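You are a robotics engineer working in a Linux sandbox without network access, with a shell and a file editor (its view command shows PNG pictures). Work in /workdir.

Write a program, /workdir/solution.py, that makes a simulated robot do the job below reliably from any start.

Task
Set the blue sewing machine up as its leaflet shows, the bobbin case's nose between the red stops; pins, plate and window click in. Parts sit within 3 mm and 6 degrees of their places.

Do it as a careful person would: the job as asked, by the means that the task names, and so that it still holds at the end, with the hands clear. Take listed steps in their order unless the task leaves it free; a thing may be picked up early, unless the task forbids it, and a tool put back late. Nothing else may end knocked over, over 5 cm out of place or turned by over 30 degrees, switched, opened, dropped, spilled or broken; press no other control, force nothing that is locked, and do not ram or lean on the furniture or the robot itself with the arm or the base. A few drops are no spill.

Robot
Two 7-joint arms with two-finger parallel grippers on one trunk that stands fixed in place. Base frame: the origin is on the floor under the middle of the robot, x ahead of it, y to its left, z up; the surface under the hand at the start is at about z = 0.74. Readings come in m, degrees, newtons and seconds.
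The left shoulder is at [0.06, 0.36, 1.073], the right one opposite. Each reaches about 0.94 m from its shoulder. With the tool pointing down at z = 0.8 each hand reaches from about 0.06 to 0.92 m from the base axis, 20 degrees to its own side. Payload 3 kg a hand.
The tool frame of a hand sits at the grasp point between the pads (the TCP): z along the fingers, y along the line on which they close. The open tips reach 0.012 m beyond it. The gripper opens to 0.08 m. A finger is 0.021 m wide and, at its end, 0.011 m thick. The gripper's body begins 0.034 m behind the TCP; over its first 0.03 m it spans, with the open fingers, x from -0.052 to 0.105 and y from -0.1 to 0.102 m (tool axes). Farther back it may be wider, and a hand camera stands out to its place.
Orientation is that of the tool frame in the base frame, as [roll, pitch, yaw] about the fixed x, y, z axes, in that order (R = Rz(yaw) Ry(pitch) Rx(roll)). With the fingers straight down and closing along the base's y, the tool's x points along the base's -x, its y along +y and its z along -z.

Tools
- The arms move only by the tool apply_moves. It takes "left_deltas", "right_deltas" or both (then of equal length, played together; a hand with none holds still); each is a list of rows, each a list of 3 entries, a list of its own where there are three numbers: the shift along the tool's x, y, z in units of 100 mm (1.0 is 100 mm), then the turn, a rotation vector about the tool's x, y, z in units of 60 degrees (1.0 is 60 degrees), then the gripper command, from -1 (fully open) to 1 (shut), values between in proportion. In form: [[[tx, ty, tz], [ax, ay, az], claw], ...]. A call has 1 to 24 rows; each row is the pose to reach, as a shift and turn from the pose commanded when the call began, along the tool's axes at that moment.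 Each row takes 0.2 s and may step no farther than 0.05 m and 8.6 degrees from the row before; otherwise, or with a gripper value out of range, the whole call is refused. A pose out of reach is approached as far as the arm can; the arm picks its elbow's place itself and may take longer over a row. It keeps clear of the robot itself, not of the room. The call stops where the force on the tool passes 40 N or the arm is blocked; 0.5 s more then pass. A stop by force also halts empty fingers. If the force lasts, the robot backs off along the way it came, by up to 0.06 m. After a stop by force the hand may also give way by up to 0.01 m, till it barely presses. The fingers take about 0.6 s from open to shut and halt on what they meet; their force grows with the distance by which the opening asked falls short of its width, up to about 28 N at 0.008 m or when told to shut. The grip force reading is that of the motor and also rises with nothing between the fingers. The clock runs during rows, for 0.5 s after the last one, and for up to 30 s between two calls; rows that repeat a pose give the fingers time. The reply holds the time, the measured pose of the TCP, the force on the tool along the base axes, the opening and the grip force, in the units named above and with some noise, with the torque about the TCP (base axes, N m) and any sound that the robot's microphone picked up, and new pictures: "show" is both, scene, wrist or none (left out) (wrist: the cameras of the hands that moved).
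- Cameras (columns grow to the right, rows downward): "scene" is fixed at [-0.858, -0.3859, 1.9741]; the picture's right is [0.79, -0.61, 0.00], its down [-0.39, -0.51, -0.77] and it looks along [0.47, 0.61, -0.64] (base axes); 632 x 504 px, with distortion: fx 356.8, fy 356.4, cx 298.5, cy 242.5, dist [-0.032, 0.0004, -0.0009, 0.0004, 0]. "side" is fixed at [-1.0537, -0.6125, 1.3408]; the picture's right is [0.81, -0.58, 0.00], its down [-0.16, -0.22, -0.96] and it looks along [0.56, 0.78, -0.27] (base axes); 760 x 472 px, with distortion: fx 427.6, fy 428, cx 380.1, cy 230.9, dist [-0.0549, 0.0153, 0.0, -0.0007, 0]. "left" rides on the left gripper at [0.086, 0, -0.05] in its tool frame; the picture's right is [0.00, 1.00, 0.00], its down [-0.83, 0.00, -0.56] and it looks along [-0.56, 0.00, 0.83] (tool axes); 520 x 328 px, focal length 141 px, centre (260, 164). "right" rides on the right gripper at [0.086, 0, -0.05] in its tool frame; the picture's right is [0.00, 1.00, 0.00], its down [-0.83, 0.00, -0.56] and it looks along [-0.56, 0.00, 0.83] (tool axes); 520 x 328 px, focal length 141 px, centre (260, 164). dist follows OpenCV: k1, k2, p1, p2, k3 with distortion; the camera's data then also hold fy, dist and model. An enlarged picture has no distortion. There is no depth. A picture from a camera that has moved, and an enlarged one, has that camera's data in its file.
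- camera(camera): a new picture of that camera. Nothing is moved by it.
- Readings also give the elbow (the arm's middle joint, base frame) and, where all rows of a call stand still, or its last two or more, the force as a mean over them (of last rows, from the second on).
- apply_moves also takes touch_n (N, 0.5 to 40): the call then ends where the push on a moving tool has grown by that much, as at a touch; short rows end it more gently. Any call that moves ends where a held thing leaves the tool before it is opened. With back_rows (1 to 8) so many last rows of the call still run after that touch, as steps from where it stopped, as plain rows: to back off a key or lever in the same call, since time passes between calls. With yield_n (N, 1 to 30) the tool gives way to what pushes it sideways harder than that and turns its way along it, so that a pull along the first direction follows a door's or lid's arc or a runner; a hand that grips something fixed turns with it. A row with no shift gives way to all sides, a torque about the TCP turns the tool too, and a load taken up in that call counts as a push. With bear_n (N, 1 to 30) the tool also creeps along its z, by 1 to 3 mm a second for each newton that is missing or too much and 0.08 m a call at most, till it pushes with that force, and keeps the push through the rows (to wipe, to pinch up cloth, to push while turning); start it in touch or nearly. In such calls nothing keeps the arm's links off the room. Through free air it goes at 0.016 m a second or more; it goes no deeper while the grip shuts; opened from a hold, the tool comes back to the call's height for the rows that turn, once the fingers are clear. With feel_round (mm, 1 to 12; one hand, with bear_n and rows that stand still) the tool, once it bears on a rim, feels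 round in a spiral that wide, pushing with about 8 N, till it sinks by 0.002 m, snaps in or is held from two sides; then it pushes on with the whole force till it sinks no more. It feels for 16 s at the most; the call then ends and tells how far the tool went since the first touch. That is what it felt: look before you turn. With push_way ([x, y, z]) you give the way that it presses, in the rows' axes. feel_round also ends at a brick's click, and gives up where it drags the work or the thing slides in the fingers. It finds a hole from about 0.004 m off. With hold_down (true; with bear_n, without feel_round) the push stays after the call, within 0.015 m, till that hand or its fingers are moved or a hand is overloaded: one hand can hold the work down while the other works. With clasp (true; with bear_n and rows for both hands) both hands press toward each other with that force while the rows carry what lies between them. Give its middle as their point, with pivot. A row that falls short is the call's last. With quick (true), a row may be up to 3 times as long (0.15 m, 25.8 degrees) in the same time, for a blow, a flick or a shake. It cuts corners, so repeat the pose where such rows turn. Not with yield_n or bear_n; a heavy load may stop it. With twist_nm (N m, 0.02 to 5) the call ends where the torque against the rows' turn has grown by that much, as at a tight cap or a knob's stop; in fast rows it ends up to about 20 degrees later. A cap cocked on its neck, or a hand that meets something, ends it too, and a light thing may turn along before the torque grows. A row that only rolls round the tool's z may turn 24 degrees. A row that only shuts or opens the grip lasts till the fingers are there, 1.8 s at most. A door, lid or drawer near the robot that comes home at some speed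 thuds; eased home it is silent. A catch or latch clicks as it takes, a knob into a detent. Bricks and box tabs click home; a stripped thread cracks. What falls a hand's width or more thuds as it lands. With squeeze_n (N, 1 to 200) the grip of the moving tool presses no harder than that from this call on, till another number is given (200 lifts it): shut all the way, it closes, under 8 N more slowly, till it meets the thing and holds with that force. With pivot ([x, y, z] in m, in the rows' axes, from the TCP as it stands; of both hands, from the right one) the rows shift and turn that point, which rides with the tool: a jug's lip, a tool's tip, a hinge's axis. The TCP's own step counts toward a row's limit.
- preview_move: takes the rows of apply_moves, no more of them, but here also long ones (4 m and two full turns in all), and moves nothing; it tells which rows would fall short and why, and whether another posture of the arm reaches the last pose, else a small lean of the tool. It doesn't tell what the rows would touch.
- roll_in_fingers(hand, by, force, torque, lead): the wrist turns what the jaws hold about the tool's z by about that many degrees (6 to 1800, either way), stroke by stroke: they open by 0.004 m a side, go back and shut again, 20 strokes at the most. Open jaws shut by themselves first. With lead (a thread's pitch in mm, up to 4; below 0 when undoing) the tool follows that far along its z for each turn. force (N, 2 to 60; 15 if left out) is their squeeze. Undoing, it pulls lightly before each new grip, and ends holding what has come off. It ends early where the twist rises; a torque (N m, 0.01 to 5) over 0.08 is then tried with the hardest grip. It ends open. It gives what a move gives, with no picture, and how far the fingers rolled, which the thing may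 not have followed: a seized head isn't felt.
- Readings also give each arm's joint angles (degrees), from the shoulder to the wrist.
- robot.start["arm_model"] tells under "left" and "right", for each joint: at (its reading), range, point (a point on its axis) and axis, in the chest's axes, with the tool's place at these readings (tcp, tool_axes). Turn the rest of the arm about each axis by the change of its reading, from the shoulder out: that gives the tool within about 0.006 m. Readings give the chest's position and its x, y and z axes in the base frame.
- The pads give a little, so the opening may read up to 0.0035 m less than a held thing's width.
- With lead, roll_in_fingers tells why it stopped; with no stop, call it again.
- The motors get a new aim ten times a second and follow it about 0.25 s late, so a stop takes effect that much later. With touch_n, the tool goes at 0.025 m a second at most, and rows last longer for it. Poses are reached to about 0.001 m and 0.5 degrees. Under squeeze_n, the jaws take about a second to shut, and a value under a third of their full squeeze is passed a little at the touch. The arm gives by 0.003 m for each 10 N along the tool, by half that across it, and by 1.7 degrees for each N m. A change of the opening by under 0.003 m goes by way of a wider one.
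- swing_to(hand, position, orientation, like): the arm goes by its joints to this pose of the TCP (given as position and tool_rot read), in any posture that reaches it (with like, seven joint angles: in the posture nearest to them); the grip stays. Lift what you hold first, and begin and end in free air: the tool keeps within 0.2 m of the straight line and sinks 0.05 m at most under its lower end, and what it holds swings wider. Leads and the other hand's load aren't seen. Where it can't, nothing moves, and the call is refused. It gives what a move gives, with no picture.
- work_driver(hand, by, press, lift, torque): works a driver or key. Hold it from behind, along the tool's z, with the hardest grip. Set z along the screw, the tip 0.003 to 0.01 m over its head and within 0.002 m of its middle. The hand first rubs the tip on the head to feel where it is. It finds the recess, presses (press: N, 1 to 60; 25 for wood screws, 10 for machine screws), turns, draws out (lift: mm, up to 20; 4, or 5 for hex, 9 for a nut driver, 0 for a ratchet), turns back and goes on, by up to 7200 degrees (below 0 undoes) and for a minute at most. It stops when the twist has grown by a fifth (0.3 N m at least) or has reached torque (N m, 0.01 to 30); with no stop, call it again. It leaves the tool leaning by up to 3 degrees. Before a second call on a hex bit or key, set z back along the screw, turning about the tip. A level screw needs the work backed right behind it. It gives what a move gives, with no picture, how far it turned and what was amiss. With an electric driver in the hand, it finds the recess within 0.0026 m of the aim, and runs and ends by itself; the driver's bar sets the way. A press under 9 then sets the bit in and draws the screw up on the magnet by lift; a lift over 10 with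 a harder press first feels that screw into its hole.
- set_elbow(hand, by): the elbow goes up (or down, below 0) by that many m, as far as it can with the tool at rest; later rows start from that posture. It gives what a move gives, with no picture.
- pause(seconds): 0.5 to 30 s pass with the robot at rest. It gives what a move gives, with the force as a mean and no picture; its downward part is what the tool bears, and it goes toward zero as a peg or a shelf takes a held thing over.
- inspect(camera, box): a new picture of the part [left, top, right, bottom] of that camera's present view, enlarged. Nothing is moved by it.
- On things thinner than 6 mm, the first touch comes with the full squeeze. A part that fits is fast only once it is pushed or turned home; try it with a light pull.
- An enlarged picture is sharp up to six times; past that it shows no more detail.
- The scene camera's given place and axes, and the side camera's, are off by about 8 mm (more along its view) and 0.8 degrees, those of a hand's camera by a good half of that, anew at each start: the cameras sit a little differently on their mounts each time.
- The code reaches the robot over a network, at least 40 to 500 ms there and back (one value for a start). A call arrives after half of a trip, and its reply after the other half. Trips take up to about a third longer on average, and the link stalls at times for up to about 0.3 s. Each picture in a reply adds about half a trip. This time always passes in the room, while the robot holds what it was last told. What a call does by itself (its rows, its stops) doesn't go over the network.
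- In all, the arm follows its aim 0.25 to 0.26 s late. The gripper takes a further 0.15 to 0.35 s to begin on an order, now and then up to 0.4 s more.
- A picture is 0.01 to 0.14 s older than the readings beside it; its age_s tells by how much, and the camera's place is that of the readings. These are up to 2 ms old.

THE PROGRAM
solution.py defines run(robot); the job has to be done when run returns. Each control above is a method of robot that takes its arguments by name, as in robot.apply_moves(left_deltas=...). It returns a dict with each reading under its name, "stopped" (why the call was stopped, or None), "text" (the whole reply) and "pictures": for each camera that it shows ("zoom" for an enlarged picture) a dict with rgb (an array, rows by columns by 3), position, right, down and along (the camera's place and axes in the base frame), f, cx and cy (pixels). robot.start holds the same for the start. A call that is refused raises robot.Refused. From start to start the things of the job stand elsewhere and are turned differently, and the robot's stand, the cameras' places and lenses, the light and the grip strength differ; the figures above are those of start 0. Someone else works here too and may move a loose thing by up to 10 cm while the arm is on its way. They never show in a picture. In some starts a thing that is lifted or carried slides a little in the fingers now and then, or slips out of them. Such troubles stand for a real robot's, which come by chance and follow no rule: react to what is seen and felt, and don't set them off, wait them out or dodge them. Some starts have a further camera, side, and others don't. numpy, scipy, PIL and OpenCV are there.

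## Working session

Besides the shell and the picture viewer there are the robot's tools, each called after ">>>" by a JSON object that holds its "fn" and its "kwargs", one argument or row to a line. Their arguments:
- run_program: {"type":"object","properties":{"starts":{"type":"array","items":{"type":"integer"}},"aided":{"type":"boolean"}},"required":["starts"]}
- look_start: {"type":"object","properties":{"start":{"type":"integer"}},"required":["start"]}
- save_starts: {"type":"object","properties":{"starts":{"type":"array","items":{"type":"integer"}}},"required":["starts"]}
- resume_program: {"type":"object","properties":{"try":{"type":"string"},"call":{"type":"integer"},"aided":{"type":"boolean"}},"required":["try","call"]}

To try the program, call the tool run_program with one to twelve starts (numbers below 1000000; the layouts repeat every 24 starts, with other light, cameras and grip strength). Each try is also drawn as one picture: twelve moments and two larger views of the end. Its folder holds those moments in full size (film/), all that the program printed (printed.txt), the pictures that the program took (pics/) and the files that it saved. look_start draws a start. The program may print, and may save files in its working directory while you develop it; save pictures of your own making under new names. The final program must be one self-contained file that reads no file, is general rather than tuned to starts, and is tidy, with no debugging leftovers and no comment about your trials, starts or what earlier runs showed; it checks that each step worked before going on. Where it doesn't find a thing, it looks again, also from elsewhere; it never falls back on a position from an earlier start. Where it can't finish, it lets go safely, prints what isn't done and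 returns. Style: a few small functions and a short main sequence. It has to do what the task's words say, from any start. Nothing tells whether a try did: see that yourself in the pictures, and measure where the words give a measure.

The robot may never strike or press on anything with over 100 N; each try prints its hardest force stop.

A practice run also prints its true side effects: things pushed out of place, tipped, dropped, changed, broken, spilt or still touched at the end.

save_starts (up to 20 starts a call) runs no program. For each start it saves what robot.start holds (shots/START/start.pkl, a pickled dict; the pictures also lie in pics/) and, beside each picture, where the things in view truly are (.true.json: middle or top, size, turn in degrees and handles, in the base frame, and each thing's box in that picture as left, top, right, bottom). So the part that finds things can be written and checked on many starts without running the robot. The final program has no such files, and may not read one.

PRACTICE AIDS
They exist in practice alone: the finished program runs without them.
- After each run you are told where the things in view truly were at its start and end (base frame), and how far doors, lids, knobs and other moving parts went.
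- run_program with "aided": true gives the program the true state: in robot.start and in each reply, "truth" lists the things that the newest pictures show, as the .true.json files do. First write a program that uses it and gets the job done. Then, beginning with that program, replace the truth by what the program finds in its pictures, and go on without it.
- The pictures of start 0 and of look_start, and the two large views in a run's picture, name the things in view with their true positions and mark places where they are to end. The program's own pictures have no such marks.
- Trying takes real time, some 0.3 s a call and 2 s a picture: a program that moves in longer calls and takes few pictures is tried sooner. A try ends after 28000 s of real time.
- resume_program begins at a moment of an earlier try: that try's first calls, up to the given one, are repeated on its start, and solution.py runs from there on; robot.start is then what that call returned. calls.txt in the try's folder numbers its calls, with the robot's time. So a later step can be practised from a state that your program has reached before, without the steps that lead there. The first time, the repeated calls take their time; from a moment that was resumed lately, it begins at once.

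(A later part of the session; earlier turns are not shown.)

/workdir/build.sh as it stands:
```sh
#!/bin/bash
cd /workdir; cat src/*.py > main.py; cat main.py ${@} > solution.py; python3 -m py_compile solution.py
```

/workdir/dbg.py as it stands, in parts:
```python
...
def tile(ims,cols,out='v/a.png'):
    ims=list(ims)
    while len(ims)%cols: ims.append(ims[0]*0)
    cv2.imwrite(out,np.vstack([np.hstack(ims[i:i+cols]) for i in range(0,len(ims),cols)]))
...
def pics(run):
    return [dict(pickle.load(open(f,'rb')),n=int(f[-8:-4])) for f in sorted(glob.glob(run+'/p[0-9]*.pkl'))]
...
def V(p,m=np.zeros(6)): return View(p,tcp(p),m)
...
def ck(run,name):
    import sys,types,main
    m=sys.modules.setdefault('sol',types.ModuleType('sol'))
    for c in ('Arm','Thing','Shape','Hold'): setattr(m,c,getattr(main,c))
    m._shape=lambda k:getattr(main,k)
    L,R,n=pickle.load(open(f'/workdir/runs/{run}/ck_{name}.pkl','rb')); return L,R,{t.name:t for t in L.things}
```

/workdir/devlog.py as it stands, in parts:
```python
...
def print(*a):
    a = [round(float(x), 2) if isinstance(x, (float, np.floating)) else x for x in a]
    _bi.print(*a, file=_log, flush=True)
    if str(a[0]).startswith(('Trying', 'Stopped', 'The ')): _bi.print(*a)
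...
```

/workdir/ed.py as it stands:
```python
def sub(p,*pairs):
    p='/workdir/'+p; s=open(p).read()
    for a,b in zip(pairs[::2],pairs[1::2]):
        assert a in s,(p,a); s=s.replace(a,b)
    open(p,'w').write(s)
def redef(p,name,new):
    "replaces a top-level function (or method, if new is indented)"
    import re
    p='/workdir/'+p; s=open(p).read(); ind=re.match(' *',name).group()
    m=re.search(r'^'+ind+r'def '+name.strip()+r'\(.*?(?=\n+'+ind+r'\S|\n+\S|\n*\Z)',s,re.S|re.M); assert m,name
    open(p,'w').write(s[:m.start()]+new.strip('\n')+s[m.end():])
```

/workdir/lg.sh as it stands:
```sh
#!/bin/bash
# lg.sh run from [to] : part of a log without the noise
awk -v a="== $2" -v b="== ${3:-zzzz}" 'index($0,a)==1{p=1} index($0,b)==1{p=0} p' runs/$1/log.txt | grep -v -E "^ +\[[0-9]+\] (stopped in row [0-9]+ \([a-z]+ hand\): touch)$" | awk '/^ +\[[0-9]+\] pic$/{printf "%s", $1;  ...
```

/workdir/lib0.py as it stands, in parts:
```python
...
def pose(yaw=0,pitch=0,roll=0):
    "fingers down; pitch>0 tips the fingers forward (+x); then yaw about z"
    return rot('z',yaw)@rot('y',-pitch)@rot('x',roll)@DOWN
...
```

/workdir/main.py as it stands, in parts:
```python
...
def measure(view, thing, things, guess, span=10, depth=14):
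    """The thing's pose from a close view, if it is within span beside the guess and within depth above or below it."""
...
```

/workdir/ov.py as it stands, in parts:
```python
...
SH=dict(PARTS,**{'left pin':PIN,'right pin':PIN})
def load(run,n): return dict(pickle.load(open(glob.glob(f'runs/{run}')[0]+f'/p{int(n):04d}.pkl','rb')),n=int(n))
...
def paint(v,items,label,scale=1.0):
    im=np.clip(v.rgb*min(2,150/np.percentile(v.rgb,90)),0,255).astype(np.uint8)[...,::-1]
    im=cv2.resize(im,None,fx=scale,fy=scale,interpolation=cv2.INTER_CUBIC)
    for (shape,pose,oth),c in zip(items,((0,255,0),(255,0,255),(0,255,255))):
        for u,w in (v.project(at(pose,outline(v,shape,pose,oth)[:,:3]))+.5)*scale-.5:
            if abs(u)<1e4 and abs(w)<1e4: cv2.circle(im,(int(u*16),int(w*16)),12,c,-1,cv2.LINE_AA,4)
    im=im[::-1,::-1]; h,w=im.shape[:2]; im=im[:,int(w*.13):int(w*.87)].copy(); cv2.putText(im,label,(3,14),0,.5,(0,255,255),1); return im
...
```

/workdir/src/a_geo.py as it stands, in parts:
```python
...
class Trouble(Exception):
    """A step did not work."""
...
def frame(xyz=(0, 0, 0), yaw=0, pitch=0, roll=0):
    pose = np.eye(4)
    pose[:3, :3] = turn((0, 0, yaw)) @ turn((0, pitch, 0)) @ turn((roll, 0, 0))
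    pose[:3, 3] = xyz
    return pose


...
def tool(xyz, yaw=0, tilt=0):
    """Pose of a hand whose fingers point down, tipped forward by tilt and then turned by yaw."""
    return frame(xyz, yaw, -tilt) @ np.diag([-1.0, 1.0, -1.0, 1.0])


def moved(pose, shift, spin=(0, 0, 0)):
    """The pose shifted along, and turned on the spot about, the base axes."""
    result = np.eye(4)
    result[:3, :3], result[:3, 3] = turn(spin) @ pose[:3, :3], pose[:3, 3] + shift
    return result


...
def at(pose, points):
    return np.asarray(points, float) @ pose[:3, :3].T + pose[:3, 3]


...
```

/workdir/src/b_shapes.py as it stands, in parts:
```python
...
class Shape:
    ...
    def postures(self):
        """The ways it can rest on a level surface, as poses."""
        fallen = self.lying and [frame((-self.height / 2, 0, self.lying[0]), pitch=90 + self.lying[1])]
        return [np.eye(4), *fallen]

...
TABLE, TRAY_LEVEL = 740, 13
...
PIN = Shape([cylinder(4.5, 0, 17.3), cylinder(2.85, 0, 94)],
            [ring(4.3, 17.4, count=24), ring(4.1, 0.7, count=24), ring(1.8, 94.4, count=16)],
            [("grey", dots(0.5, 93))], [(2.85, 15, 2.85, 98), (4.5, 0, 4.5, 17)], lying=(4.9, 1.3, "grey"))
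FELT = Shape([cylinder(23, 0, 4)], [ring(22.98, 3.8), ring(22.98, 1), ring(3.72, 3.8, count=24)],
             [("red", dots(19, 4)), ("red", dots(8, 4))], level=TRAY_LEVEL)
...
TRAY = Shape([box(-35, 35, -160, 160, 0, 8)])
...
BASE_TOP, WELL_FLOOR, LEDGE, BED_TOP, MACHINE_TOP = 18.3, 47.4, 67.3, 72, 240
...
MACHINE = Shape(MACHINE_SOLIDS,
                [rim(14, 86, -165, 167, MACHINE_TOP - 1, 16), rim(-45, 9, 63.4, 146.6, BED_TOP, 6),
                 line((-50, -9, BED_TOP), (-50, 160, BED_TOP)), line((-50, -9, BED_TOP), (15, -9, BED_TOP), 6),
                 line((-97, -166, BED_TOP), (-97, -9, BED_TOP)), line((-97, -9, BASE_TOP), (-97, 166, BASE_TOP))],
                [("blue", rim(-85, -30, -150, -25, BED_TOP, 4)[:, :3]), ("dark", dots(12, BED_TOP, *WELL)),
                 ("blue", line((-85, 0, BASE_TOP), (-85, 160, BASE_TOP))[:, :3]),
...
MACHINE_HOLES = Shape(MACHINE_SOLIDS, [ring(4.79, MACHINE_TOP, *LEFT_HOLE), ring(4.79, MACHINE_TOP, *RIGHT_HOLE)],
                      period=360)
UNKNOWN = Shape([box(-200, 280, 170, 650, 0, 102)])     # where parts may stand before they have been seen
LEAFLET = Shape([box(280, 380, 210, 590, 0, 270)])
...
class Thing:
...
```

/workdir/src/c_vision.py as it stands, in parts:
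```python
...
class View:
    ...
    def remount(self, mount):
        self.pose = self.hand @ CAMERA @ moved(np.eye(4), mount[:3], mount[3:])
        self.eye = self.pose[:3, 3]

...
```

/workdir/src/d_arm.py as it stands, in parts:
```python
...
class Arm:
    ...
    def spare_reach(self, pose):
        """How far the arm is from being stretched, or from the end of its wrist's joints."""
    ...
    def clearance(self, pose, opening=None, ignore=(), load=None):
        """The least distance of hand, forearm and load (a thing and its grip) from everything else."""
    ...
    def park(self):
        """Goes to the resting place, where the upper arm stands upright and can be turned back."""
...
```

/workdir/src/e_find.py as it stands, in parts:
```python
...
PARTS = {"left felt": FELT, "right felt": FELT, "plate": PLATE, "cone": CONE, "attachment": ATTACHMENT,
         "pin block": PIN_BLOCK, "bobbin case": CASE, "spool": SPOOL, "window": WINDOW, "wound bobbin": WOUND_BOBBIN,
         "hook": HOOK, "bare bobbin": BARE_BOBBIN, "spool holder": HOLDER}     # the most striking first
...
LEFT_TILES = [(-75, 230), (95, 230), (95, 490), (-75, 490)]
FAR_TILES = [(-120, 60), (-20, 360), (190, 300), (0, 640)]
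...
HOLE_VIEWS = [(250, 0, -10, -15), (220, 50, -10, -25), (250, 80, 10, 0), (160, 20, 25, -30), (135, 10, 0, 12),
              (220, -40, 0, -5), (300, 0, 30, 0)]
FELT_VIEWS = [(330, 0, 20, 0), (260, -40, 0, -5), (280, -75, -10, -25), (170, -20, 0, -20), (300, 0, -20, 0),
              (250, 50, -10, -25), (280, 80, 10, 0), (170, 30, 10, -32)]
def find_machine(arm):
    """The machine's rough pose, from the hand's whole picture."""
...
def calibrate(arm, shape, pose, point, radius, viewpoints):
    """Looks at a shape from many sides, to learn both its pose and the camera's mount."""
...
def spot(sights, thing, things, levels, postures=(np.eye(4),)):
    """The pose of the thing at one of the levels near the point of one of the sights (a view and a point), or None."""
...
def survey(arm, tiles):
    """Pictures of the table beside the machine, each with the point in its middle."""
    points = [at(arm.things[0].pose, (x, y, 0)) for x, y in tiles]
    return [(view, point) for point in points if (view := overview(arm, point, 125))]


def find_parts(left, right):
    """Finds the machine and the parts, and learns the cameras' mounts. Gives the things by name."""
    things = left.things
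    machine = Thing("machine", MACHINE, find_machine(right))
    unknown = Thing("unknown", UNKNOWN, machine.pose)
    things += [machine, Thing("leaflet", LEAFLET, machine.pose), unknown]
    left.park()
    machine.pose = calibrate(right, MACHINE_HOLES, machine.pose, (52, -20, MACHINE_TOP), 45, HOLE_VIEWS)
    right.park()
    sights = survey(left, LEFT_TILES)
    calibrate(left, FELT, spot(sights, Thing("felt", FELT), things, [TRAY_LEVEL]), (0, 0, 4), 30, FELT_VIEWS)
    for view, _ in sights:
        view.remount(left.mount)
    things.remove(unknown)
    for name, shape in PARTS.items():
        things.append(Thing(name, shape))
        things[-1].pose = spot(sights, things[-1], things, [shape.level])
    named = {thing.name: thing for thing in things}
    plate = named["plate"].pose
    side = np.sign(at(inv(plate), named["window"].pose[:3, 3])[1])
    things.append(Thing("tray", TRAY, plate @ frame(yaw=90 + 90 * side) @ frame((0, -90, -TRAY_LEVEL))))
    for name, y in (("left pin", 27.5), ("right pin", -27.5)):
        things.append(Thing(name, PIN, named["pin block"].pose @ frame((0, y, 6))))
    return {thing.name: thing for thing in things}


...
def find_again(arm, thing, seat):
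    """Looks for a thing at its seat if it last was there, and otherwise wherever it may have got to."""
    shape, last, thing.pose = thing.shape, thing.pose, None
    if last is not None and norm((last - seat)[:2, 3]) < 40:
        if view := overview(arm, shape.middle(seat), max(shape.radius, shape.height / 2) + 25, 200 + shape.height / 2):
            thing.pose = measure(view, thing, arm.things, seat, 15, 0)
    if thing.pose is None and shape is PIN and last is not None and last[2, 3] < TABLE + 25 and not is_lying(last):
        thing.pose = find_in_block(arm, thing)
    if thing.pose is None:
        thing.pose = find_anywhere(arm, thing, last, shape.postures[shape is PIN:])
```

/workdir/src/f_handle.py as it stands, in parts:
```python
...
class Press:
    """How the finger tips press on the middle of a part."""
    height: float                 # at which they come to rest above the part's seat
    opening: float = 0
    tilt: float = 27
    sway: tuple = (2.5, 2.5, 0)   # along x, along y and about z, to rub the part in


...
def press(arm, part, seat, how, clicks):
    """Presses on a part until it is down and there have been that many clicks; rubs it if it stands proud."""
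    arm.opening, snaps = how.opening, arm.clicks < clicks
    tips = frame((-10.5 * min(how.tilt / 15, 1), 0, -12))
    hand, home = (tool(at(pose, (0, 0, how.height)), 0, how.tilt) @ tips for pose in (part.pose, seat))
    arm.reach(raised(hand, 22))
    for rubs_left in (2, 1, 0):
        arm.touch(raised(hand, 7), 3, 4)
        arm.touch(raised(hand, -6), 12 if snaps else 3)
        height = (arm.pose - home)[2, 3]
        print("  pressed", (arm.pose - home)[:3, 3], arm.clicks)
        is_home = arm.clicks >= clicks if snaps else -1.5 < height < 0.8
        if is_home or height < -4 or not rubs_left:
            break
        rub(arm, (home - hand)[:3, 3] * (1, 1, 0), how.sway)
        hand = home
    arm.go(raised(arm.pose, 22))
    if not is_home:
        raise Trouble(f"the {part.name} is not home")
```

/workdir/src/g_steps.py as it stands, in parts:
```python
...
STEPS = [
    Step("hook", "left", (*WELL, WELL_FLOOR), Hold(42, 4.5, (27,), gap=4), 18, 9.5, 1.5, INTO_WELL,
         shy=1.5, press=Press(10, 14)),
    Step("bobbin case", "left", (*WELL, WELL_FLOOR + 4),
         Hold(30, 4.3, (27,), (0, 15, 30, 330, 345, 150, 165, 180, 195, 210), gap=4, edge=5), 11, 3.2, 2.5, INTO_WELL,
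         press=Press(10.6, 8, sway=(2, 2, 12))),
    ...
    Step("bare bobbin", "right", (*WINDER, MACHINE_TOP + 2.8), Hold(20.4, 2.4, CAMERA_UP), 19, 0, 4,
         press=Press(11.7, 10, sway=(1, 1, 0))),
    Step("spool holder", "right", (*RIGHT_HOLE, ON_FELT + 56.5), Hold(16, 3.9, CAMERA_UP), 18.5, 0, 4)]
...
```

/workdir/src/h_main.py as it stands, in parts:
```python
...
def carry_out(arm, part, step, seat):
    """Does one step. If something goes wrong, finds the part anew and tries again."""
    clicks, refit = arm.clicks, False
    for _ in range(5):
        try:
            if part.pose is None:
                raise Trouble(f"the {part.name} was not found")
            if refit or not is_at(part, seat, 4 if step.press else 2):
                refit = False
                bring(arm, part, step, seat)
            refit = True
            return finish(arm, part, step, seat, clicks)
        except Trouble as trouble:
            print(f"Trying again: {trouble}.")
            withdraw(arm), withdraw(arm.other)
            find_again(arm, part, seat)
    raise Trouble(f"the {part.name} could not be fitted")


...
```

```bash
cd /workdir && ls runs/035_start0 | grep -v pkl; cat runs/035_start0/printed.txt | head -20; ./lg.sh 035_start0 window "right pin" | head -50; grep -c . runs/038_start0/calls.txt; grep -n -i -E "pop|thud|crack" runs/038_start0/log.txt runs/035_start0/log.txt; python3 ov.py 038_0:539:"bare bobbin" 038_0:511 038_0:542 038_0:501:"bare bobbin"
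```

```text
calls.txt
film.png
log.txt
printed.txt
solution.py
Trying again: the attachment does not go in.
Trying again: the left pin slipped out of the fingers.
Trying again: the left pin is not where it should be.
Trying again: the left pin is not where it should be.
Trying again: the left pin is not where it should be.
Trying again: the left pin is not where it should be.
Stopped: the left pin could not be fitted. Not fitted: left pin, left felt, right felt, spool, cone, bare bobbin, spool holder.
== window: call 166, clock 287, cpu 75
  left way (180, 27, (0, 0)) 2.5 (0, 27, (0, 0)) 12
[169]  measure window [-0.22 -0.    0.  ] -0.0 0.93
  width 21.1
  lowered [-0.09 -0.11  2.  ]
   [189] heard: snap / stopped in row 14 (left hand): touch
  pressed [-0.17  0.24  0.22] 2
== attachment: call 190, clock 331, cpu 79
  left way (270, 10, (40, 0)) 10.3 (270, 10, (40, 0)) 12
[193]  measure attachment [-0.16 -0.77  0.  ] -0.1 0.74
  width 41.5
[203]  held 41.5 agree 0.49 0.53 shift 2.92 [-0.08 -1.25 -0.37] [-0.12  0.   -0.  ]
  lowered [0.79 0.02 6.67]
   [207] the left tool went since the first touch: [-0.0012, 0.0, -0.0007]
  lowered [-0.51 -0.28  4.67]
   [209] the left tool went since the first touch: [0.0, -0.0005, -0.0001]
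  lowered [-0.61 -0.58  4.67]
Trying again: the attachment does not go in.
[220]  held 41.5 agree 0.2 0.51 shift 3.67 [ 0.2  -0.55 -1.64] [-2.85  0.   -0.  ]
  put down [-0.5   0.11  0.89]
[229]spot attachment 0.93 [506. -71. 740.]
  left way (270, 0, (30, 0)) 12.0 (270, 0, (30, 0)) 12
[234]  measure attachment [0.9  0.07 0.  ] -0.0 0.72
  width 41.6
[242]  held 41.6 agree 0.59 0.64 shift 0.53 [-0.29  0.05 -0.4 ] [-0.39  0.   -0.  ]
  lowered [0.68 0.58 9.45]
   [246] the left tool went since the first touch: [-0.0003, 0.0003, 0.0] / stopped in row 3 (left hand): it sank and bears again, or is held from two sides
  lowered [1.08 0.58 4.15]
  pressed [-0.02  0.16  1.04] 2
  pressed [ 0.18 -0.74  1.04] 2
  pressed [ 0.08 -0.04  0.74] 2
729
runs/035_start0/log.txt:152:   [310] heard: thud / stopped in row 18 (left hand): the held thing left the tool
```

View /workdir/runs/038_start0/film.png

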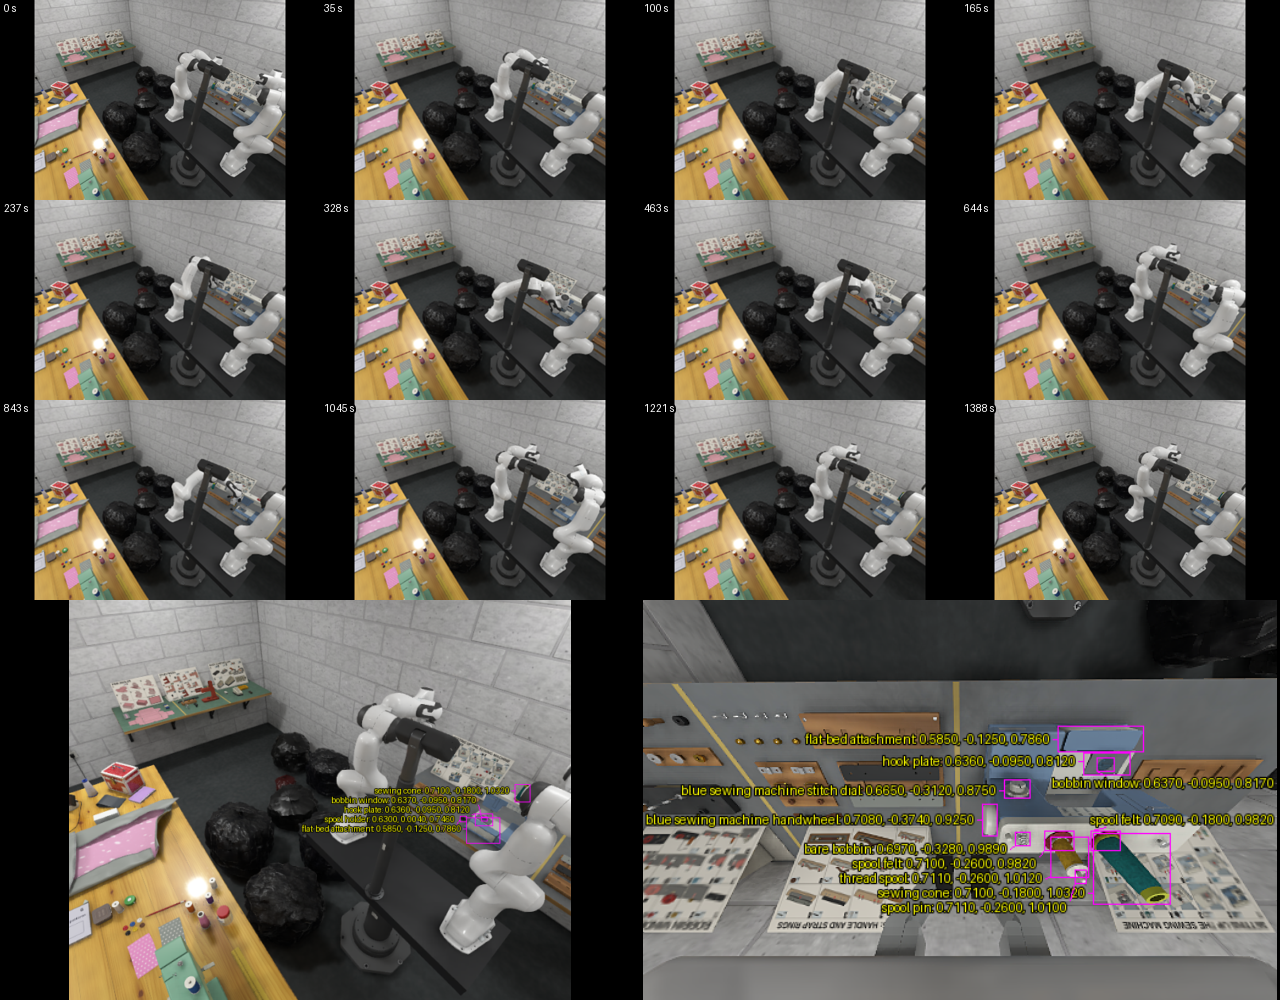

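```bash
cd /workdir && grep "^==" runs/038_start0/log.txt; python3 - <<'E'
from ed import *
sub('src/f_handle.py','''    tilt: float = 27
''','''    tilt: float = 27
    yaw: float = 0
''','tool(at(pose, (0, 0, how.height)), 0, how.tilt)','tool(at(pose, (0, 0, how.height)), how.yaw, how.tilt)')
sub('src/g_steps.py','Press(11.7, 10, sway=(1, 1, 0))','Press(12, 10, yaw=60, sway=(1, 1, 0))')
sub('src/e_find.py','''    if last is not None and norm((last - seat)[:2, 3]) < 40:
''','''    was_at_seat = norm((last - seat)[:2, 3]) < 40
    if was_at_seat:
''','''shape is PIN and last is not None and last''','shape is PIN and last',
'''shape.postures[shape is PIN:])
''','''shape.postures[shape is PIN:])
    if thing.pose is None and not was_at_seat:
        raise Trouble(f"the {thing.name} was not found")
    thing.pose = seat if thing.pose is None else thing.pose
''')
sub('src/h_main.py','''            if part.pose is None:
                raise Trouble(f"the {part.name} was not found")
''','')
redef('src/e_find.py','find_parts','''
def find_laid_out(arm, thing, sights):
    """The pose of a thing that is still as it was laid out. If the sights don't show it, adds some from elsewhere."""
    for tiles in ((), FAR_TILES, np.add(LEFT_TILES, (40, 60))):
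        sights += survey(arm, tiles)
        if (pose := spot(sights, thing, arm.things, [thing.shape.level])) is not None:
            return pose
    raise Trouble(f"the {thing.name} was not found")


def find_parts(left, right):
    """Finds the machine and the parts, and learns the cameras' mounts. Gives the things by name."""
    things = left.things
    machine = Thing("machine", MACHINE, find_machine(right))
    unknown = Thing("unknown", UNKNOWN, machine.pose)
    things += [machine, Thing("leaflet", LEAFLET, machine.pose), unknown]
    left.park()
    machine.pose = calibrate(right, MACHINE_HOLES, machine.pose, (52, -20, MACHINE_TOP), 45, HOLE_VIEWS)
    right.park()
    sights = survey(left, LEFT_TILES)
    calibrate(left, FELT, find_laid_out(left, Thing("felt", FELT), sights), (0, 0, 4), 30, FELT_VIEWS)
    for view, _ in sights:
        view.remount(left.mount)
    for name, shape in PARTS.items():
        things.append(Thing(name, shape))
        things[-1].pose = find_laid_out(left, things[-1], sights)
    things.remove(unknown)
    named = {thing.name: thing for thing in things}
    plate = named["plate"].pose
    side = np.sign(at(inv(plate), named["window"].middle)[1])
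    things.append(Thing("tray", TRAY, plate @ frame(yaw=90 + 90 * side) @ frame((0, -90, -TRAY_LEVEL))))
    for name, y in (("left pin", 27.5), ("right pin", -27.5)):
        things.append(Thing(name, PIN, named["pin block"].pose @ frame((0, y, 6))))
    return {thing.name: thing for thing in things}
''')
E
./build.sh devlog.py d1.py; cat t7.py; cat > t31.py <<'E'
from dbg import *
L,R,T=ck('038_start0','barebobbin'); M=T['machine'].pose
seat=M@frame(STEPS[-2].seat); how=STEPS[-2].press
for yaw in (0,45,60,75,90):
  for dx in (0,100):
    h=tool(at(seat,(0,0,12)),yaw,27)@frame((-10.5,0,-12))
    print(yaw,dx,round(R.clearance(h,10),1),round(R.spare_reach(moved(h,(dx,50,22))),1),round(R.spare_reach(moved(h,(dx,-100,22))),1))
E
python3 t31.py
```

```text
== right pin: call 263, clock 478, cpu 1
== left pin: call 305, clock 576, cpu 17
== left felt: call 345, clock 658, cpu 26
== right felt: call 388, clock 749, cpu 48
== spool: call 412, clock 808, cpu 60
== cone: call 455, clock 912, cpu 87
== bare bobbin: call 497, clock 1014, cpu 117
== end: call 729, clock 1388, cpu 250
from dbg import *
import sys,time,main
from multiprocessing import Pool
TR={'left felt':'spool felt','right felt':'spool felt','plate':'hook plate','cone':'sewing cone','attachment':'flat-bed attachment','pin block':'block','spool':'thread spool','window':'bobbin window','hook':'rotary hook'}
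MO=pickle.load(open('mounts010.pkl','rb'))
def one(s):
    sc=[]; main.print=lambda *a: sc.append(a[2])
    M=frame((*LAY[s][0]*1000,740)); things=[Thing('',MACHINE,M),Thing('',LEAFLET,M)]
    vs=[V(p,MO[s]) for p in pics(f'runs/010_start{s}') if p['cam']=='left'][:4]
    sights=[(v,at(M,(x,y,0))) for v,(x,y) in zip(vs,((-75, 230), (95, 230), (95, 490), (-75, 490)))]
    truth=list(LAY[s][1])
    truth.append(dict(name='block',centre=np.mean([t['centre'] for t in truth if t['name']=='spool pin'],0)))
    out=[]; t0=time.time()
    for name,shape in PARTS.items():
        t=Thing(name,shape); things.append(t); t.pose=spot(sights,t,things,[shape.level])
        tr=np.array([t_['centre'][:2] for t_ in truth if t_['name']==TR.get(name,name)])*1000
        out.append(f"{sc[-1]:.2f}@{norm(tr-t.pose[:2,3],axis=1).min():<4.1f}"+(f"{(heading(t.pose)-[t_['yaw'] for t_ in truth if t_['name']==TR.get(name,name)][0]-90+90)%180-90:4.0f}" if shape.pointer else '    ') if t.pose is not None else '    --       ')
    return out+[f'{time.time()-t0:.0f}s']
with Pool(2) as P: R=P.map(one,(1,3,4,5,6,7,8,9))
for i,n in enumerate(list(PARTS)+['t']): print(n[-8:].ljust(9),' '.join(r[i] for r in R))
0 0 -3.6 154.8 154.2
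0 100 -3.6 128.9 130.4
45 0 2.0 180.5 194.2
45 100 2.0 110.2 98.6
60 0 2.0 190.6 173.0
60 100 2.0 93.0 78.0
75 0 2.0 169.1 148.8
75 100 2.0 71.6 54.3
90 0 2.0 144.7 123.3
90 100 2.0 47.3 29.0
```

```bash
cd /workdir && ./build.sh devlog.py d1.py
```

```text
(no output)
```

>>> {"fn": "run_program", "kwargs": {
  "starts": [26,31,10]
}}

```text
start 26: the program ran to its end; ended at 989 s after 512 calls; force stops 0; side effects: none; picture: runs/039_start26/film.png
truly, at the start (base frame, m): rotary hook middle [0.701, 0.024, 0.746], turned -75.0 degrees; bobbin case middle [0.557, 0.128, 0.746], turned -54.0 degrees; wound bobbin middle [0.54, 0.19, 0.746], turned -123.0 degrees; bare bobbin middle [0.528, 0.259, 0.746], turned -19.0 degrees; flat-bed attachment middle [0.813, 0.357, 0.766], turned 57.0 degrees; spool felt middle [0.696, 0.197, 0.755], turned -91.0 degrees; spool felt middle [0.696, 0.127, 0.755], turned -91.0 degrees; sewing cone middle [0.561, 0.398, 0.788], turned -168.0 degrees; thread spool middle [0.514, -0.009, 0.768], turned 167.0 degrees; spool holder middle [0.621, 0.031, 0.746], turned 32.0 degrees; hook plate middle [0.698, 0.332, 0.755], turned -91.0 degrees; bobbin window middle [0.697, 0.252, 0.758], turned -91.0 degrees; spool pin middle [0.833, 0.081, 0.793], turned -105.0 degrees; spool pin middle [0.819, 0.028, 0.793], turned -105.0 degrees; blue sewing machine stitch dial middle [0.665, -0.312, 0.875], turned to 0.0 degrees (shut 0.0, open 240.0); blue sewing machine handwheel middle [0.708, -0.374, 0.925], turned to 0.0 degrees (shut 0.0, open 360.0)
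truly, at the end (base frame, m): rotary hook middle [0.64, -0.094, 0.793], turned 58.0 degrees; bobbin case middle [0.645, -0.091, 0.797], turned -55.0 degrees; wound bobbin middle [0.64, -0.095, 0.8], turned -159.0 degrees; bare bobbin middle [0.697, -0.328, 0.989], turned 86.0 degrees; flat-bed attachment middle [0.585, -0.125, 0.786], turned 90.0 degrees; spool felt middle [0.71, -0.18, 0.982], turned -121.0 degrees; spool felt middle [0.71, -0.26, 0.982], turned 124.0 degrees; sewing cone middle [0.709, -0.181, 1.032], turned -94.0 degrees; thread spool middle [0.71, -0.26, 1.012], turned -68.0 degrees; spool holder middle [0.71, -0.26, 1.046], turned -158.0 degrees; hook plate middle [0.64, -0.095, 0.81], turned -90.0 degrees; bobbin window middle [0.64, -0.095, 0.815], turned 91.0 degrees; spool pin middle [0.71, -0.26, 1.01], turned 144.0 degrees; spool pin middle [0.71, -0.18, 1.009], turned 124.0 degrees; blue sewing machine handwheel middle [0.708, -0.374, 0.925], turned to -0.0 degrees (shut 0.0, open 360.0); blue sewing machine stitch dial middle [0.665, -0.312, 0.875], turned to 0.0 degrees (shut 0.0, open 240.0)
truly, parts that move: blue sewing machine stitch dial turns from 0 (shut) to 240 (open) degrees: 0 at the start, 0 to 0 on the way, 0 at the end; blue sewing machine handwheel turns from 0 (shut) to 360 (open) degrees: 0 at the start, 0 to 0 on the way, -0 at the end
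Trying again: the right felt slipped out of the fingers.

start 31: the program ran to its end; ended at 903 s after 478 calls; force stops 0; side effects: none; picture: runs/039_start31/film.png
truly, at the start (base frame, m): rotary hook middle [0.619, 0.075, 0.746], turned -106.0 degrees; bobbin case middle [0.58, 0.174, 0.746], turned -53.0 degrees; wound bobbin middle [0.658, 0.214, 0.746], turned -91.0 degrees; bare bobbin middle [0.647, 0.332, 0.746], turned -119.0 degrees; flat-bed attachment middle [0.843, 0.316, 0.766], turned 101.0 degrees; spool felt middle [0.732, 0.185, 0.755], turned -95.0 degrees; spool felt middle [0.726, 0.116, 0.755], turned -95.0 degrees; sewing cone middle [0.569, 0.238, 0.788], turned 171.0 degrees; thread spool middle [0.758, 0.005, 0.768], turned 24.0 degrees; spool holder middle [0.619, 0.001, 0.746], turned -89.0 degrees; hook plate middle [0.744, 0.32, 0.755], turned -95.0 degrees; bobbin window middle [0.737, 0.24, 0.758], turned -95.0 degrees; spool pin middle [0.851, 0.166, 0.793], turned -113.0 degrees; spool pin middle [0.829, 0.115, 0.793], turned -113.0 degrees; blue sewing machine stitch dial middle [0.715, -0.312, 0.875], turned to 0.0 degrees (shut 0.0, open 240.0); blue sewing machine handwheel middle [0.758, -0.374, 0.925], turned to 0.0 degrees (shut 0.0, open 360.0)
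truly, at the end (base frame, m): rotary hook middle [0.691, -0.095, 0.793], turned -105.0 degrees; bobbin case middle [0.696, -0.095, 0.797], turned -91.0 degrees; wound bobbin middle [0.691, -0.095, 0.8], turned 93.0 degrees; bare bobbin middle [0.647, 0.332, 0.746], turned -119.0 degrees; flat-bed attachment middle [0.635, -0.125, 0.786], turned -90.0 degrees; spool felt middle [0.76, -0.18, 0.982], turned -126.0 degrees; spool felt middle [0.761, -0.26, 0.982], turned -137.0 degrees; sewing cone middle [0.569, 0.238, 0.788], turned 171.0 degrees; thread spool middle [0.761, -0.26, 1.012], turned 172.0 degrees; spool holder middle [0.619, 0.001, 0.746], turned -89.0 degrees; hook plate middle [0.69, -0.095, 0.81], turned -90.0 degrees; bobbin window middle [0.69, -0.095, 0.815], turned -90.0 degrees; spool pin middle [0.761, -0.26, 1.01], turned 104.0 degrees; spool pin middle [0.76, -0.18, 1.009], turned 119.0 degrees; blue sewing machine handwheel middle [0.758, -0.374, 0.925], turned to -0.0 degrees (shut 0.0, open 360.0); blue sewing machine stitch dial middle [0.715, -0.312, 0.875], turned to 0.0 degrees (shut 0.0, open 240.0)
truly, parts that move: blue sewing machine stitch dial turns from 0 (shut) to 240 (open) degrees: 0 at the start, 0 to 0 on the way, 0 at the end; blue sewing machine handwheel turns from 0 (shut) to 360 (open) degrees: 0 at the start, 0 to 0 on the way, -0 at the end
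Trying again: the cone is not where it should be.
Trying again: the cone is not where it should be.
Trying again: the cone is not where it should be.
Trying again: the cone is not where it should be.
Trying again: the cone is not where it should be.
Stopped: the cone could not be fitted. Not fitted: cone, bare bobbin, spool holder.

start 10: the program ran to its end; ended at 897 s after 548 calls; force stops 0; side effects: sm empty on the floor; picture: runs/039_start10/film.png
truly, at the start (base frame, m): rotary hook middle [0.63, 0.395, 0.746], turned 60.0 degrees; bobbin case middle [0.612, 0.065, 0.746], turned 84.0 degrees; wound bobbin middle [0.627, 0.118, 0.746], turned 71.0 degrees; bare bobbin middle [0.642, 0.248, 0.746], turned -30.0 degrees; flat-bed attachment middle [0.804, 0.403, 0.766], turned 87.0 degrees; spool felt middle [0.728, 0.26, 0.755], turned -90.0 degrees; spool felt middle [0.728, 0.19, 0.755], turned -90.0 degrees; sewing cone middle [0.646, 0.466, 0.788], turned -165.0 degrees; thread spool middle [0.567, 0.141, 0.768], turned -77.0 degrees; spool holder middle [0.55, 0.349, 0.746], turned -154.0 degrees; hook plate middle [0.727, 0.395, 0.755], turned -90.0 degrees; bobbin window middle [0.727, 0.315, 0.758], turned -90.0 degrees; spool pin middle [0.842, 0.187, 0.793], turned -97.0 degrees; spool pin middle [0.835, 0.132, 0.793], turned -97.0 degrees; blue sewing machine stitch dial middle [0.715, -0.262, 0.875], turned to 0.0 degrees (shut 0.0, open 240.0); blue sewing machine middle [0.708, -0.15, 0.869], turned -90.0 degrees
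truly, at the end (base frame, m): rotary hook middle [0.69, -0.045, 0.793], turned 44.0 degrees; bobbin case middle [0.695, -0.045, 0.797], turned -89.0 degrees; wound bobbin middle [0.689, -0.045, 0.8], turned -110.0 degrees; bare bobbin middle [0.735, -0.212, 0.009], turned -141.0 degrees; flat-bed attachment middle [0.635, -0.075, 0.786], turned 90.0 degrees; spool felt middle [0.76, -0.13, 0.982], turned -120.0 degrees; spool felt middle [0.76, -0.21, 0.982], turned -90.0 degrees; sewing cone middle [0.76, -0.13, 1.032], turned -60.0 degrees; thread spool middle [0.759, -0.21, 1.012], turned -31.0 degrees; spool holder middle [0.55, 0.349, 0.746], turned -154.0 degrees; hook plate middle [0.69, -0.045, 0.81], turned -90.0 degrees; bobbin window middle [0.69, -0.045, 0.815], turned -91.0 degrees; spool pin middle [0.759, -0.21, 1.01], turned 90.0 degrees; spool pin middle [0.76, -0.13, 1.009], turned 135.0 degrees; blue sewing machine handwheel middle [0.758, -0.324, 0.925], turned to -0.0 degrees (shut 0.0, open 360.0); blue sewing machine stitch dial middle [0.715, -0.262, 0.875], turned to 0.0 degrees (shut 0.0, open 240.0)
truly, parts that move: blue sewing machine stitch dial turns from 0 (shut) to 240 (open) degrees: 0 at the start, 0 to 0 on the way, 0 at the end; blue sewing machine handwheel turns from 0 (shut) to 360 (open) degrees: 0 at the start, 0 to 0 on the way, -0 at the end
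Trying again: the hook slipped out of the fingers.
Trying again: the fingers met something above the bobbin case.
Trying again: the bare bobbin slipped out of the fingers.
Stopped: the bare bobbin was not found. Not fitted: bare bobbin, spool holder.
```

```bash
cd /workdir; ./sm.sh 039 | cut -c1-420; grep "^== end" runs/039*/log.txt
```

```text
-- 039_start10
hook       58 m(-0.6,0,0;-0;0.9) !!the hook slipped out of the fingers. s(array([639., 314., 740.]), np.False_) m(-0.3,-0.1,0;0;0.91) L(-2,0.1,10.4) L(0.1,0.6,10.9) P(0) 
bbin case  99 m(0.1,-0.4,0;0.5;0.79) !!the fingers met something above the bobbin case. s(array([618., 65., 740.]), np.False_) m(-0.1,-0.2,0;-0;0.78) h(0.8>0.8;0,0,0) PUT m(-0.7,-0.2,0;16;0.94) L(0.1,-0.1,3.3) P(0) 
nd bobbin 154 m(-0.5,-0.8,0;0;0.8) L(-0,0.5,4.3) P(-0.1) 
plate     177 m(-0.3,-0.2,0;0.2;0.94) h(0.2>0.4;-0.5,0.5,-0.8) PUT m(0.9,-0.2,0;0.3;0.97) L(-0.9,-0,4.4) SNAP P(-0.6) 
window    216 m(0.3,-0.4,0;1.5;0.94) L(-0.1,0.1,1) SNAP P(-0.1) 
ttachment 240 m(-0.1,-1.3,0;-0;0.74) h(0.6>0.6;0,0,0) L(0.5,0.1,5.7) P(0) 
right pin 266 m(-0.1,-0,0;-0;0.81) h(0.5>0.5;0,0,0) h(0.5>0.6;0.1,-0,-0.7) L(0.1,0.3,16.3) SNAP L(-0.1,-0.1,0.1) 
left pin  303 m(-0.4,0.2,0;-0;0.86) h(0.5>0.7;0.3,-2.2,-0.4) h(0.5>0.5;0,0,0) L(-0.6,-0.2,16.6) SNAP L(-1.5,0.3,-0) 
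left felt 343 m(-0,-0.1,0;0;0.93) h(0.8>0.8;0,0,0) PUT m(-0.3,0,0;-0;0.99) h(0.7>0.7;0,0,0) L(-0.1,-0.4,33.4) m(0.4,0.1,-0.7;-0;0.89) 
ight felt 385 m(-0,-0,0;0;0.93) h(0.8>0.8;0,0,0) PUT m(-0.8,0.5,0;-0;0.98) h(0.8>0.8;0,0,0) L(-1.4,0.5,35.6) L(0.7,0.5,35.7) m(0.9,0.6,-0.7;-0;0.93) 
spool     429 m(-0.1,-0.3,0;0;0.99) h(0.8>0.8;0,0,0) L(-0.5,0.2,0) m(-0.9,-0.5,0;-0;0.8) 
cone      451 m(-0.4,-0.7,0;0;0.96) h(0.6>0.7;0.6,0.1,0.2) PUT m(-0.2,-1.5,0;0;0.73) h(0.9>0.9;0,0,0) L(-0.9,0.1,0.1) m(-0.4,-0,0;-0;0.8) 
re bobbin 492 m(-0.5,-0.6,0;-0;0.89) THUD, THUD !!the bare bobbin slipped out of the fingers. sbare bobbin 0.5 None sbare bobbin 0.5 None sbare bobbin 0.5 None sbare bobbin 0.5 None sbare bobbin 0.5 None sbare bobbin 0.5 None sbare bobbin 0.5 None sbare bobbin 0.5 None sbare bobbin 0.5 None sbare bobbin 0.5 None sbare bobbin 0.5 None sbare bobbin 0.5 None sbare bobbin 0.5 None !!the bare bobbin was not found. Not fit
end       548 
-- 039_start26
hook       60 m(-0.1,0.6,0;-0;0.73) L(-1.1,-0.6,10.2) L(1.2,0.6,10.8) P(0.1) 
bbin case  87 m(0.7,-3.2,0;11;0.88) L(0.7,-0.6,4.1) P(1.8) P(-0.2) 
nd bobbin 115 m(-0.4,1.2,0;0;0.82) L(0.4,0.6,4.4) P(-0.6) 
plate     139 m(-0.5,0.1,0;-0;0.96) L(-0.8,-0,5.9) SNAP P(-0.6) 
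window    163 m(0.2,-0.1,0;-1;0.89) L(-0.1,-0.2,1.7) SNAP P(0.2) 
ttachment 185 m(1.3,-1.8,0;0.7;0.73) h(0.6>0.6;0,0,0) L(0.4,-0,6.7) P(0) 
right pin 212 m(-1,0.5,0;-0;0.86) h(0.6>0.6;0,0,0) h(0.6>0.6;0,0,0) L(0.6,-0.2,5) SNAP P(0.5) 
left pin  252 m(-1.3,0.6,0;-0;0.8) h(0.6>0.6;0,0,0) h(0.6>0.6;0,0,0) L(0.8,0.1,5) SNAP P(0.1) 
left felt 296 m(-0.1,0.8,0;0;0.92) h(0.7>0.8;0.1,0,0.5) PUT m(-1.4,0.2,0;-0;0.98) h(0.3>0.7;0.8,-0.3,0.5) L(0.9,1.1,32.7) L(-0.8,0.2,32.6) m(-1.1,-0,-0.7;-0;0.89) 
ight felt 341 m(-0,0.4,0;-0;0.93) THUD !!the right felt slipped out of the fingers. s(array([641., 54., 740.]), np.False_) m(0.5,-0.2,0;0;0.93) h(0.5>0.9;0.1,-0.3,1.7) L(-1.3,-0.5,74.6) L(-2.5,0.4,33.4) L(-0.3,0.8,34.3) m(-0.3,0.5,0;-0;0.94) 
spool     389 m(0.6,0.7,0;-0;0.99) h(0.8>0.8;0,0,0) L(-0.4,-0.5,0.1) m(-0.4,-0.4,0;-0;0.87) 
cone      412 m(0.3,-0.4,0;0;0.97) h(0.5>0.8;3.5,0.7,-0.5) PUT m(-3.6,-0.2,0;0;0.77) h(0.7>0.9;0.5,0.7,-0.1) L(0.3,-0.3,0) m(-1.2,-0.8,0;-0;0.96) 
re bobbin 455 m(0.3,0.6,0;-0;0.89) h(0.4>0.6;-0.3,0.1,0.8) L(-0.4,0.1,0.8) P(-0.1) 
ol holder 483 m(0.6,-0.4,0;-0;0.89) h(0.7>0.8;-0.2,0.5,2.1) L(0.1,-0.2,2.1) L(-2,-2.8,1.3) L(0.1,0.2,2.1) m(0,-0,0;-0;0.77) 
end       512 
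-- 039_start31
hook       57 m(-0.4,0.6,0;0;0.9) L(-0.9,0.6,10.1) L(-0.8,-0.6,10.9) P(0) 
bbin case  83 m(-0.2,-4,0;10;0.92) PUT m(0.6,0.2,0;-0.5;0.94) L(-0.2,0.4,2.9) P(0.1) 
nd bobbin 121 m(-0.2,-0.2,0;0;0.87) L(0,-0.3,4.6) P(-0.1) 
plate     143 m(-0.2,0.2,0;-0.1;0.97) L(0,-0.2,4.4) SNAP P(-0.4) 
window    165 m(-0.6,0.8,0;-1.5;0.91) L(-0.5,0.1,2) SNAP P(-0.1) 
ttachment 189 m(1.4,0.5,0;-0;0.73) h(0.5>0.5;0,0,0) L(0.8,-0.2,5.8) P(0.2) 
right pin 216 m(0,0.2,0;0;0.81) h(0.4>0.7;0.5,-1.8,-0.9) h(0.6>0.6;0,0,0) L(-0.6,0.3,17) SNAP L(-1,0.5,0.6) 
left pin  253 m(0.4,0.7,0;0;0.88) h(0.5>0.6;0.2,-2,-0.5) h(0.6>0.6;0,0,0) L(-0.3,0.3,13.1) SNAP L(-0.6,0.7,-0.1) 
left felt 293 m(-0.7,0.4,0;0;0.93) h(0.1>0.7;0.2,0.5,1.4) PUT m(-0.1,-0.8,0;0;0.98) h(0.3>0.8;1.1,-0.2,0.3) L(0.5,-0.6,33.5) m(0.2,-0.4,-0.7;0;0.91) 
ight felt 336 m(-0.7,0.2,0;-0;0.93) h(0.3>0.8;1.4,0.5,-0) PUT m(-0.4,-0.9,0;0;0.98) h(0.3>0.7;-0,-0.2,1) L(-0.2,-0.5,36.3) m(0.6,-0.2,-0.7;0;0.93) 
spool     377 m(0.7,0.5,0;0;0.93) h(0.3>0.7;-1.4,0.2,-7.9) PUT m(1.2,-0.2,0;-0;0.99) h(0.8>0.8;0,0,0) L(-0.7,0.8,0.1) L(0.6,-0.5,0.4) m(0.6,0.1,0;0;0.86) 
cone      419 m(-0.5,3.1,22.9;-0;0.46) !!the cone is not where it should be. s(array([569., 238., 740.]), np.False_) m(-0.3,0.3,0;-0;0.37) !!the cone is not where it should be. s(array([569., 237., 740.]), np.False_) m(-0.1,0.8,0;-0;0.27) !!the cone is not where it should be. s(array([569., 238., 740.]), np.False_) m(0.7,2.5,22.6;-0;0.44) !!the cone is not where it should be. s(array([569., 238., 740.]), np.False_) m
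end       478 
runs/039_start10/log.txt:== end: call 548, clock 897, cpu 69
runs/039_start26/log.txt:== end: call 512, clock 989, cpu 57
runs/039_start31/log.txt:== end: call 478, clock 903, cpu 63
```

```bash
cd /workdir && ./lg.sh 039_start26 "bobbin case" wound; ./lg.sh 039_start10 "bare bobbin" | head -8; ./lg.sh 039_start31 cone | head -8;  ./lg.sh 039_start10 hook wound; python3 - <<'E'
from ov import *
import glob
for run,lo in (('039_start10',500),):
    for p in pics('runs/'+run):
        if lo<p['n']<lo+12:
            v=V(p,p['mount']); d=v.pose[:3,:3]@np.r_[(v.size/2-v.middle)/v.focal,1]; print(p['n'],p['cam'],v.eye+d*(740-v.eye[2])/d[2])
E
```

```text
== bobbin case: call 87, clock 125, cpu 19
  left way (0, 27, (0, 0)) 12.0 (0, 27, (0, 0)) 12
[90]  measure bobbin case [ 0.65 -3.22  0.  ] 11.0 0.88
  width 28.9
  lowered [ 0.65 -0.55  4.1 ]
  pressed [-0.7  -0.85  1.84] 0
  pressed [-0.6  -0.05 -0.16] 0
== bare bobbin: call 492, clock 821, cpu 55
  right way (210, -45, (0, 0)) 10.8 (270, -45, (0, 0)) 10.8
[495]  measure bare bobbin [-0.5  -0.59  0.  ] -0.0 0.89
  width 17.9
   [503] heard: thud, thud / stopped in row 10 (right hand): the held thing left the tool
Trying again: the bare bobbin slipped out of the fingers.
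[511]spot bare bobbin 0.5 None
[514]spot bare bobbin 0.5 None
== cone: call 419, clock 789, cpu 48
  right way (165, -35, (0, 0)) 12.0 (120, -35, (0, 0)) 12.0
[422]  measure cone [-0.51  3.09 22.95] -0.0 0.46
Trying again: the cone is not where it should be.
[428]spot cone 0.97 (array([569., 238., 740.]), np.False_)
  right way (165, -35, (0, 0)) 12.0 (120, -35, (0, 0)) 12.0
[434]  measure cone [-0.3   0.32  0.  ] -0.0 0.37
Trying again: the cone is not where it should be.
== hook: call 58, clock 49, cpu 15
  left way (45, 27, (0, 0)) 12.0 (0, 27, (0, 0)) 12
[61]  measure hook [-0.55  0.01  0.  ] -0.0 0.9
  width 39.8
   [67] stopped in row 3 (left hand): the held thing left the tool
Trying again: the hook slipped out of the fingers.
[73]spot hook 0.8 (array([639., 314., 740.]), np.False_)
  left way (15, 27, (0, 0)) 12.0 (0, 27, (0, 0)) 12
[76]  measure hook [-0.34 -0.14  0.  ] 0.0 0.91
  width 39.7
  lowered [-2.05  0.1  10.4 ]
  lowered [ 0.05  0.6  10.9 ]
  pressed [ 0.34 -0.13  0.04] 0
== bobbin case: call 99, clock 123, cpu 17
  left way (0, 0, (0, 0)) 8.0 (0, 0, (0, 0)) 12.0
[103]  measure bobbin case [ 0.08 -0.38  0.  ] 0.5 0.79
Trying again: the fingers met something above the bobbin case.
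[113]spot bobbin case 0.76 (array([618.,  65., 740.]), np.False_)
  left way (0, 0, (0, 0)) 8.2 (0, 0, (0, 0)) 12.0
[117]  measure bobbin case [-0.05 -0.21  0.  ] -0.0 0.78
  width 28.9
[127]  held 28.9 agree 0.84 0.84 shift 0 [0. 0. 0.] [0. 0. 0.]
  put down [ 0.16 -0.49  0.1 ]
  left way (0, 27, (0, 0)) 12.0 (0, 27, (0, 0)) 12
[134]  measure bobbin case [-0.72 -0.22  0.  ] 16.0 0.94
  width 29.0
  lowered [ 0.11 -0.11  3.3 ]
  pressed [-0.06 -0.43  0.04] 0
511 left [543.05 108.24 740.  ]
```

```bash
cd /workdir && cat > t32.py <<'E'
from ov import *
ims=[]
for run,n,name in (('039_start26',90,'bobbin case'),('039_start10',103,'bobbin case'),('039_start10',134,'bobbin case'),('039_start31',86,'bobbin case'),('039_start31',422,'cone'),('039_start31',434,'cone')):
    try: p=load(run,n)
    except Exception as e: print(e); continue
    v=V(p,p['mount']); sh=SH[name]; P=p['things'][name]
    B=measure(v,Thing(name,sh,P),[],P)
    ims.append(cv2.resize(paint(v,[(sh,P,())]+([(sh,B,())] if B is not None else []),f'{run[-2:]}:{n}',1.3),(500,426)))
tile(ims,3)
E
python3 t32.py
```

```text
  measure bobbin case [ 0.65 -3.22  0.  ] 11.0 0.88
  measure bobbin case [ 0.08 -0.38  0.  ] 0.5 0.79
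  measure bobbin case [-0.72 -0.22  0.  ] 16.0 0.94
  measure bobbin case [-0.16 -4.02  0.  ] 10.0 0.92
  measure cone [-0.51  3.09 22.95] -0.0 0.46
  measure cone [-0.3   0.32  0.  ] -0.0 0.37
```

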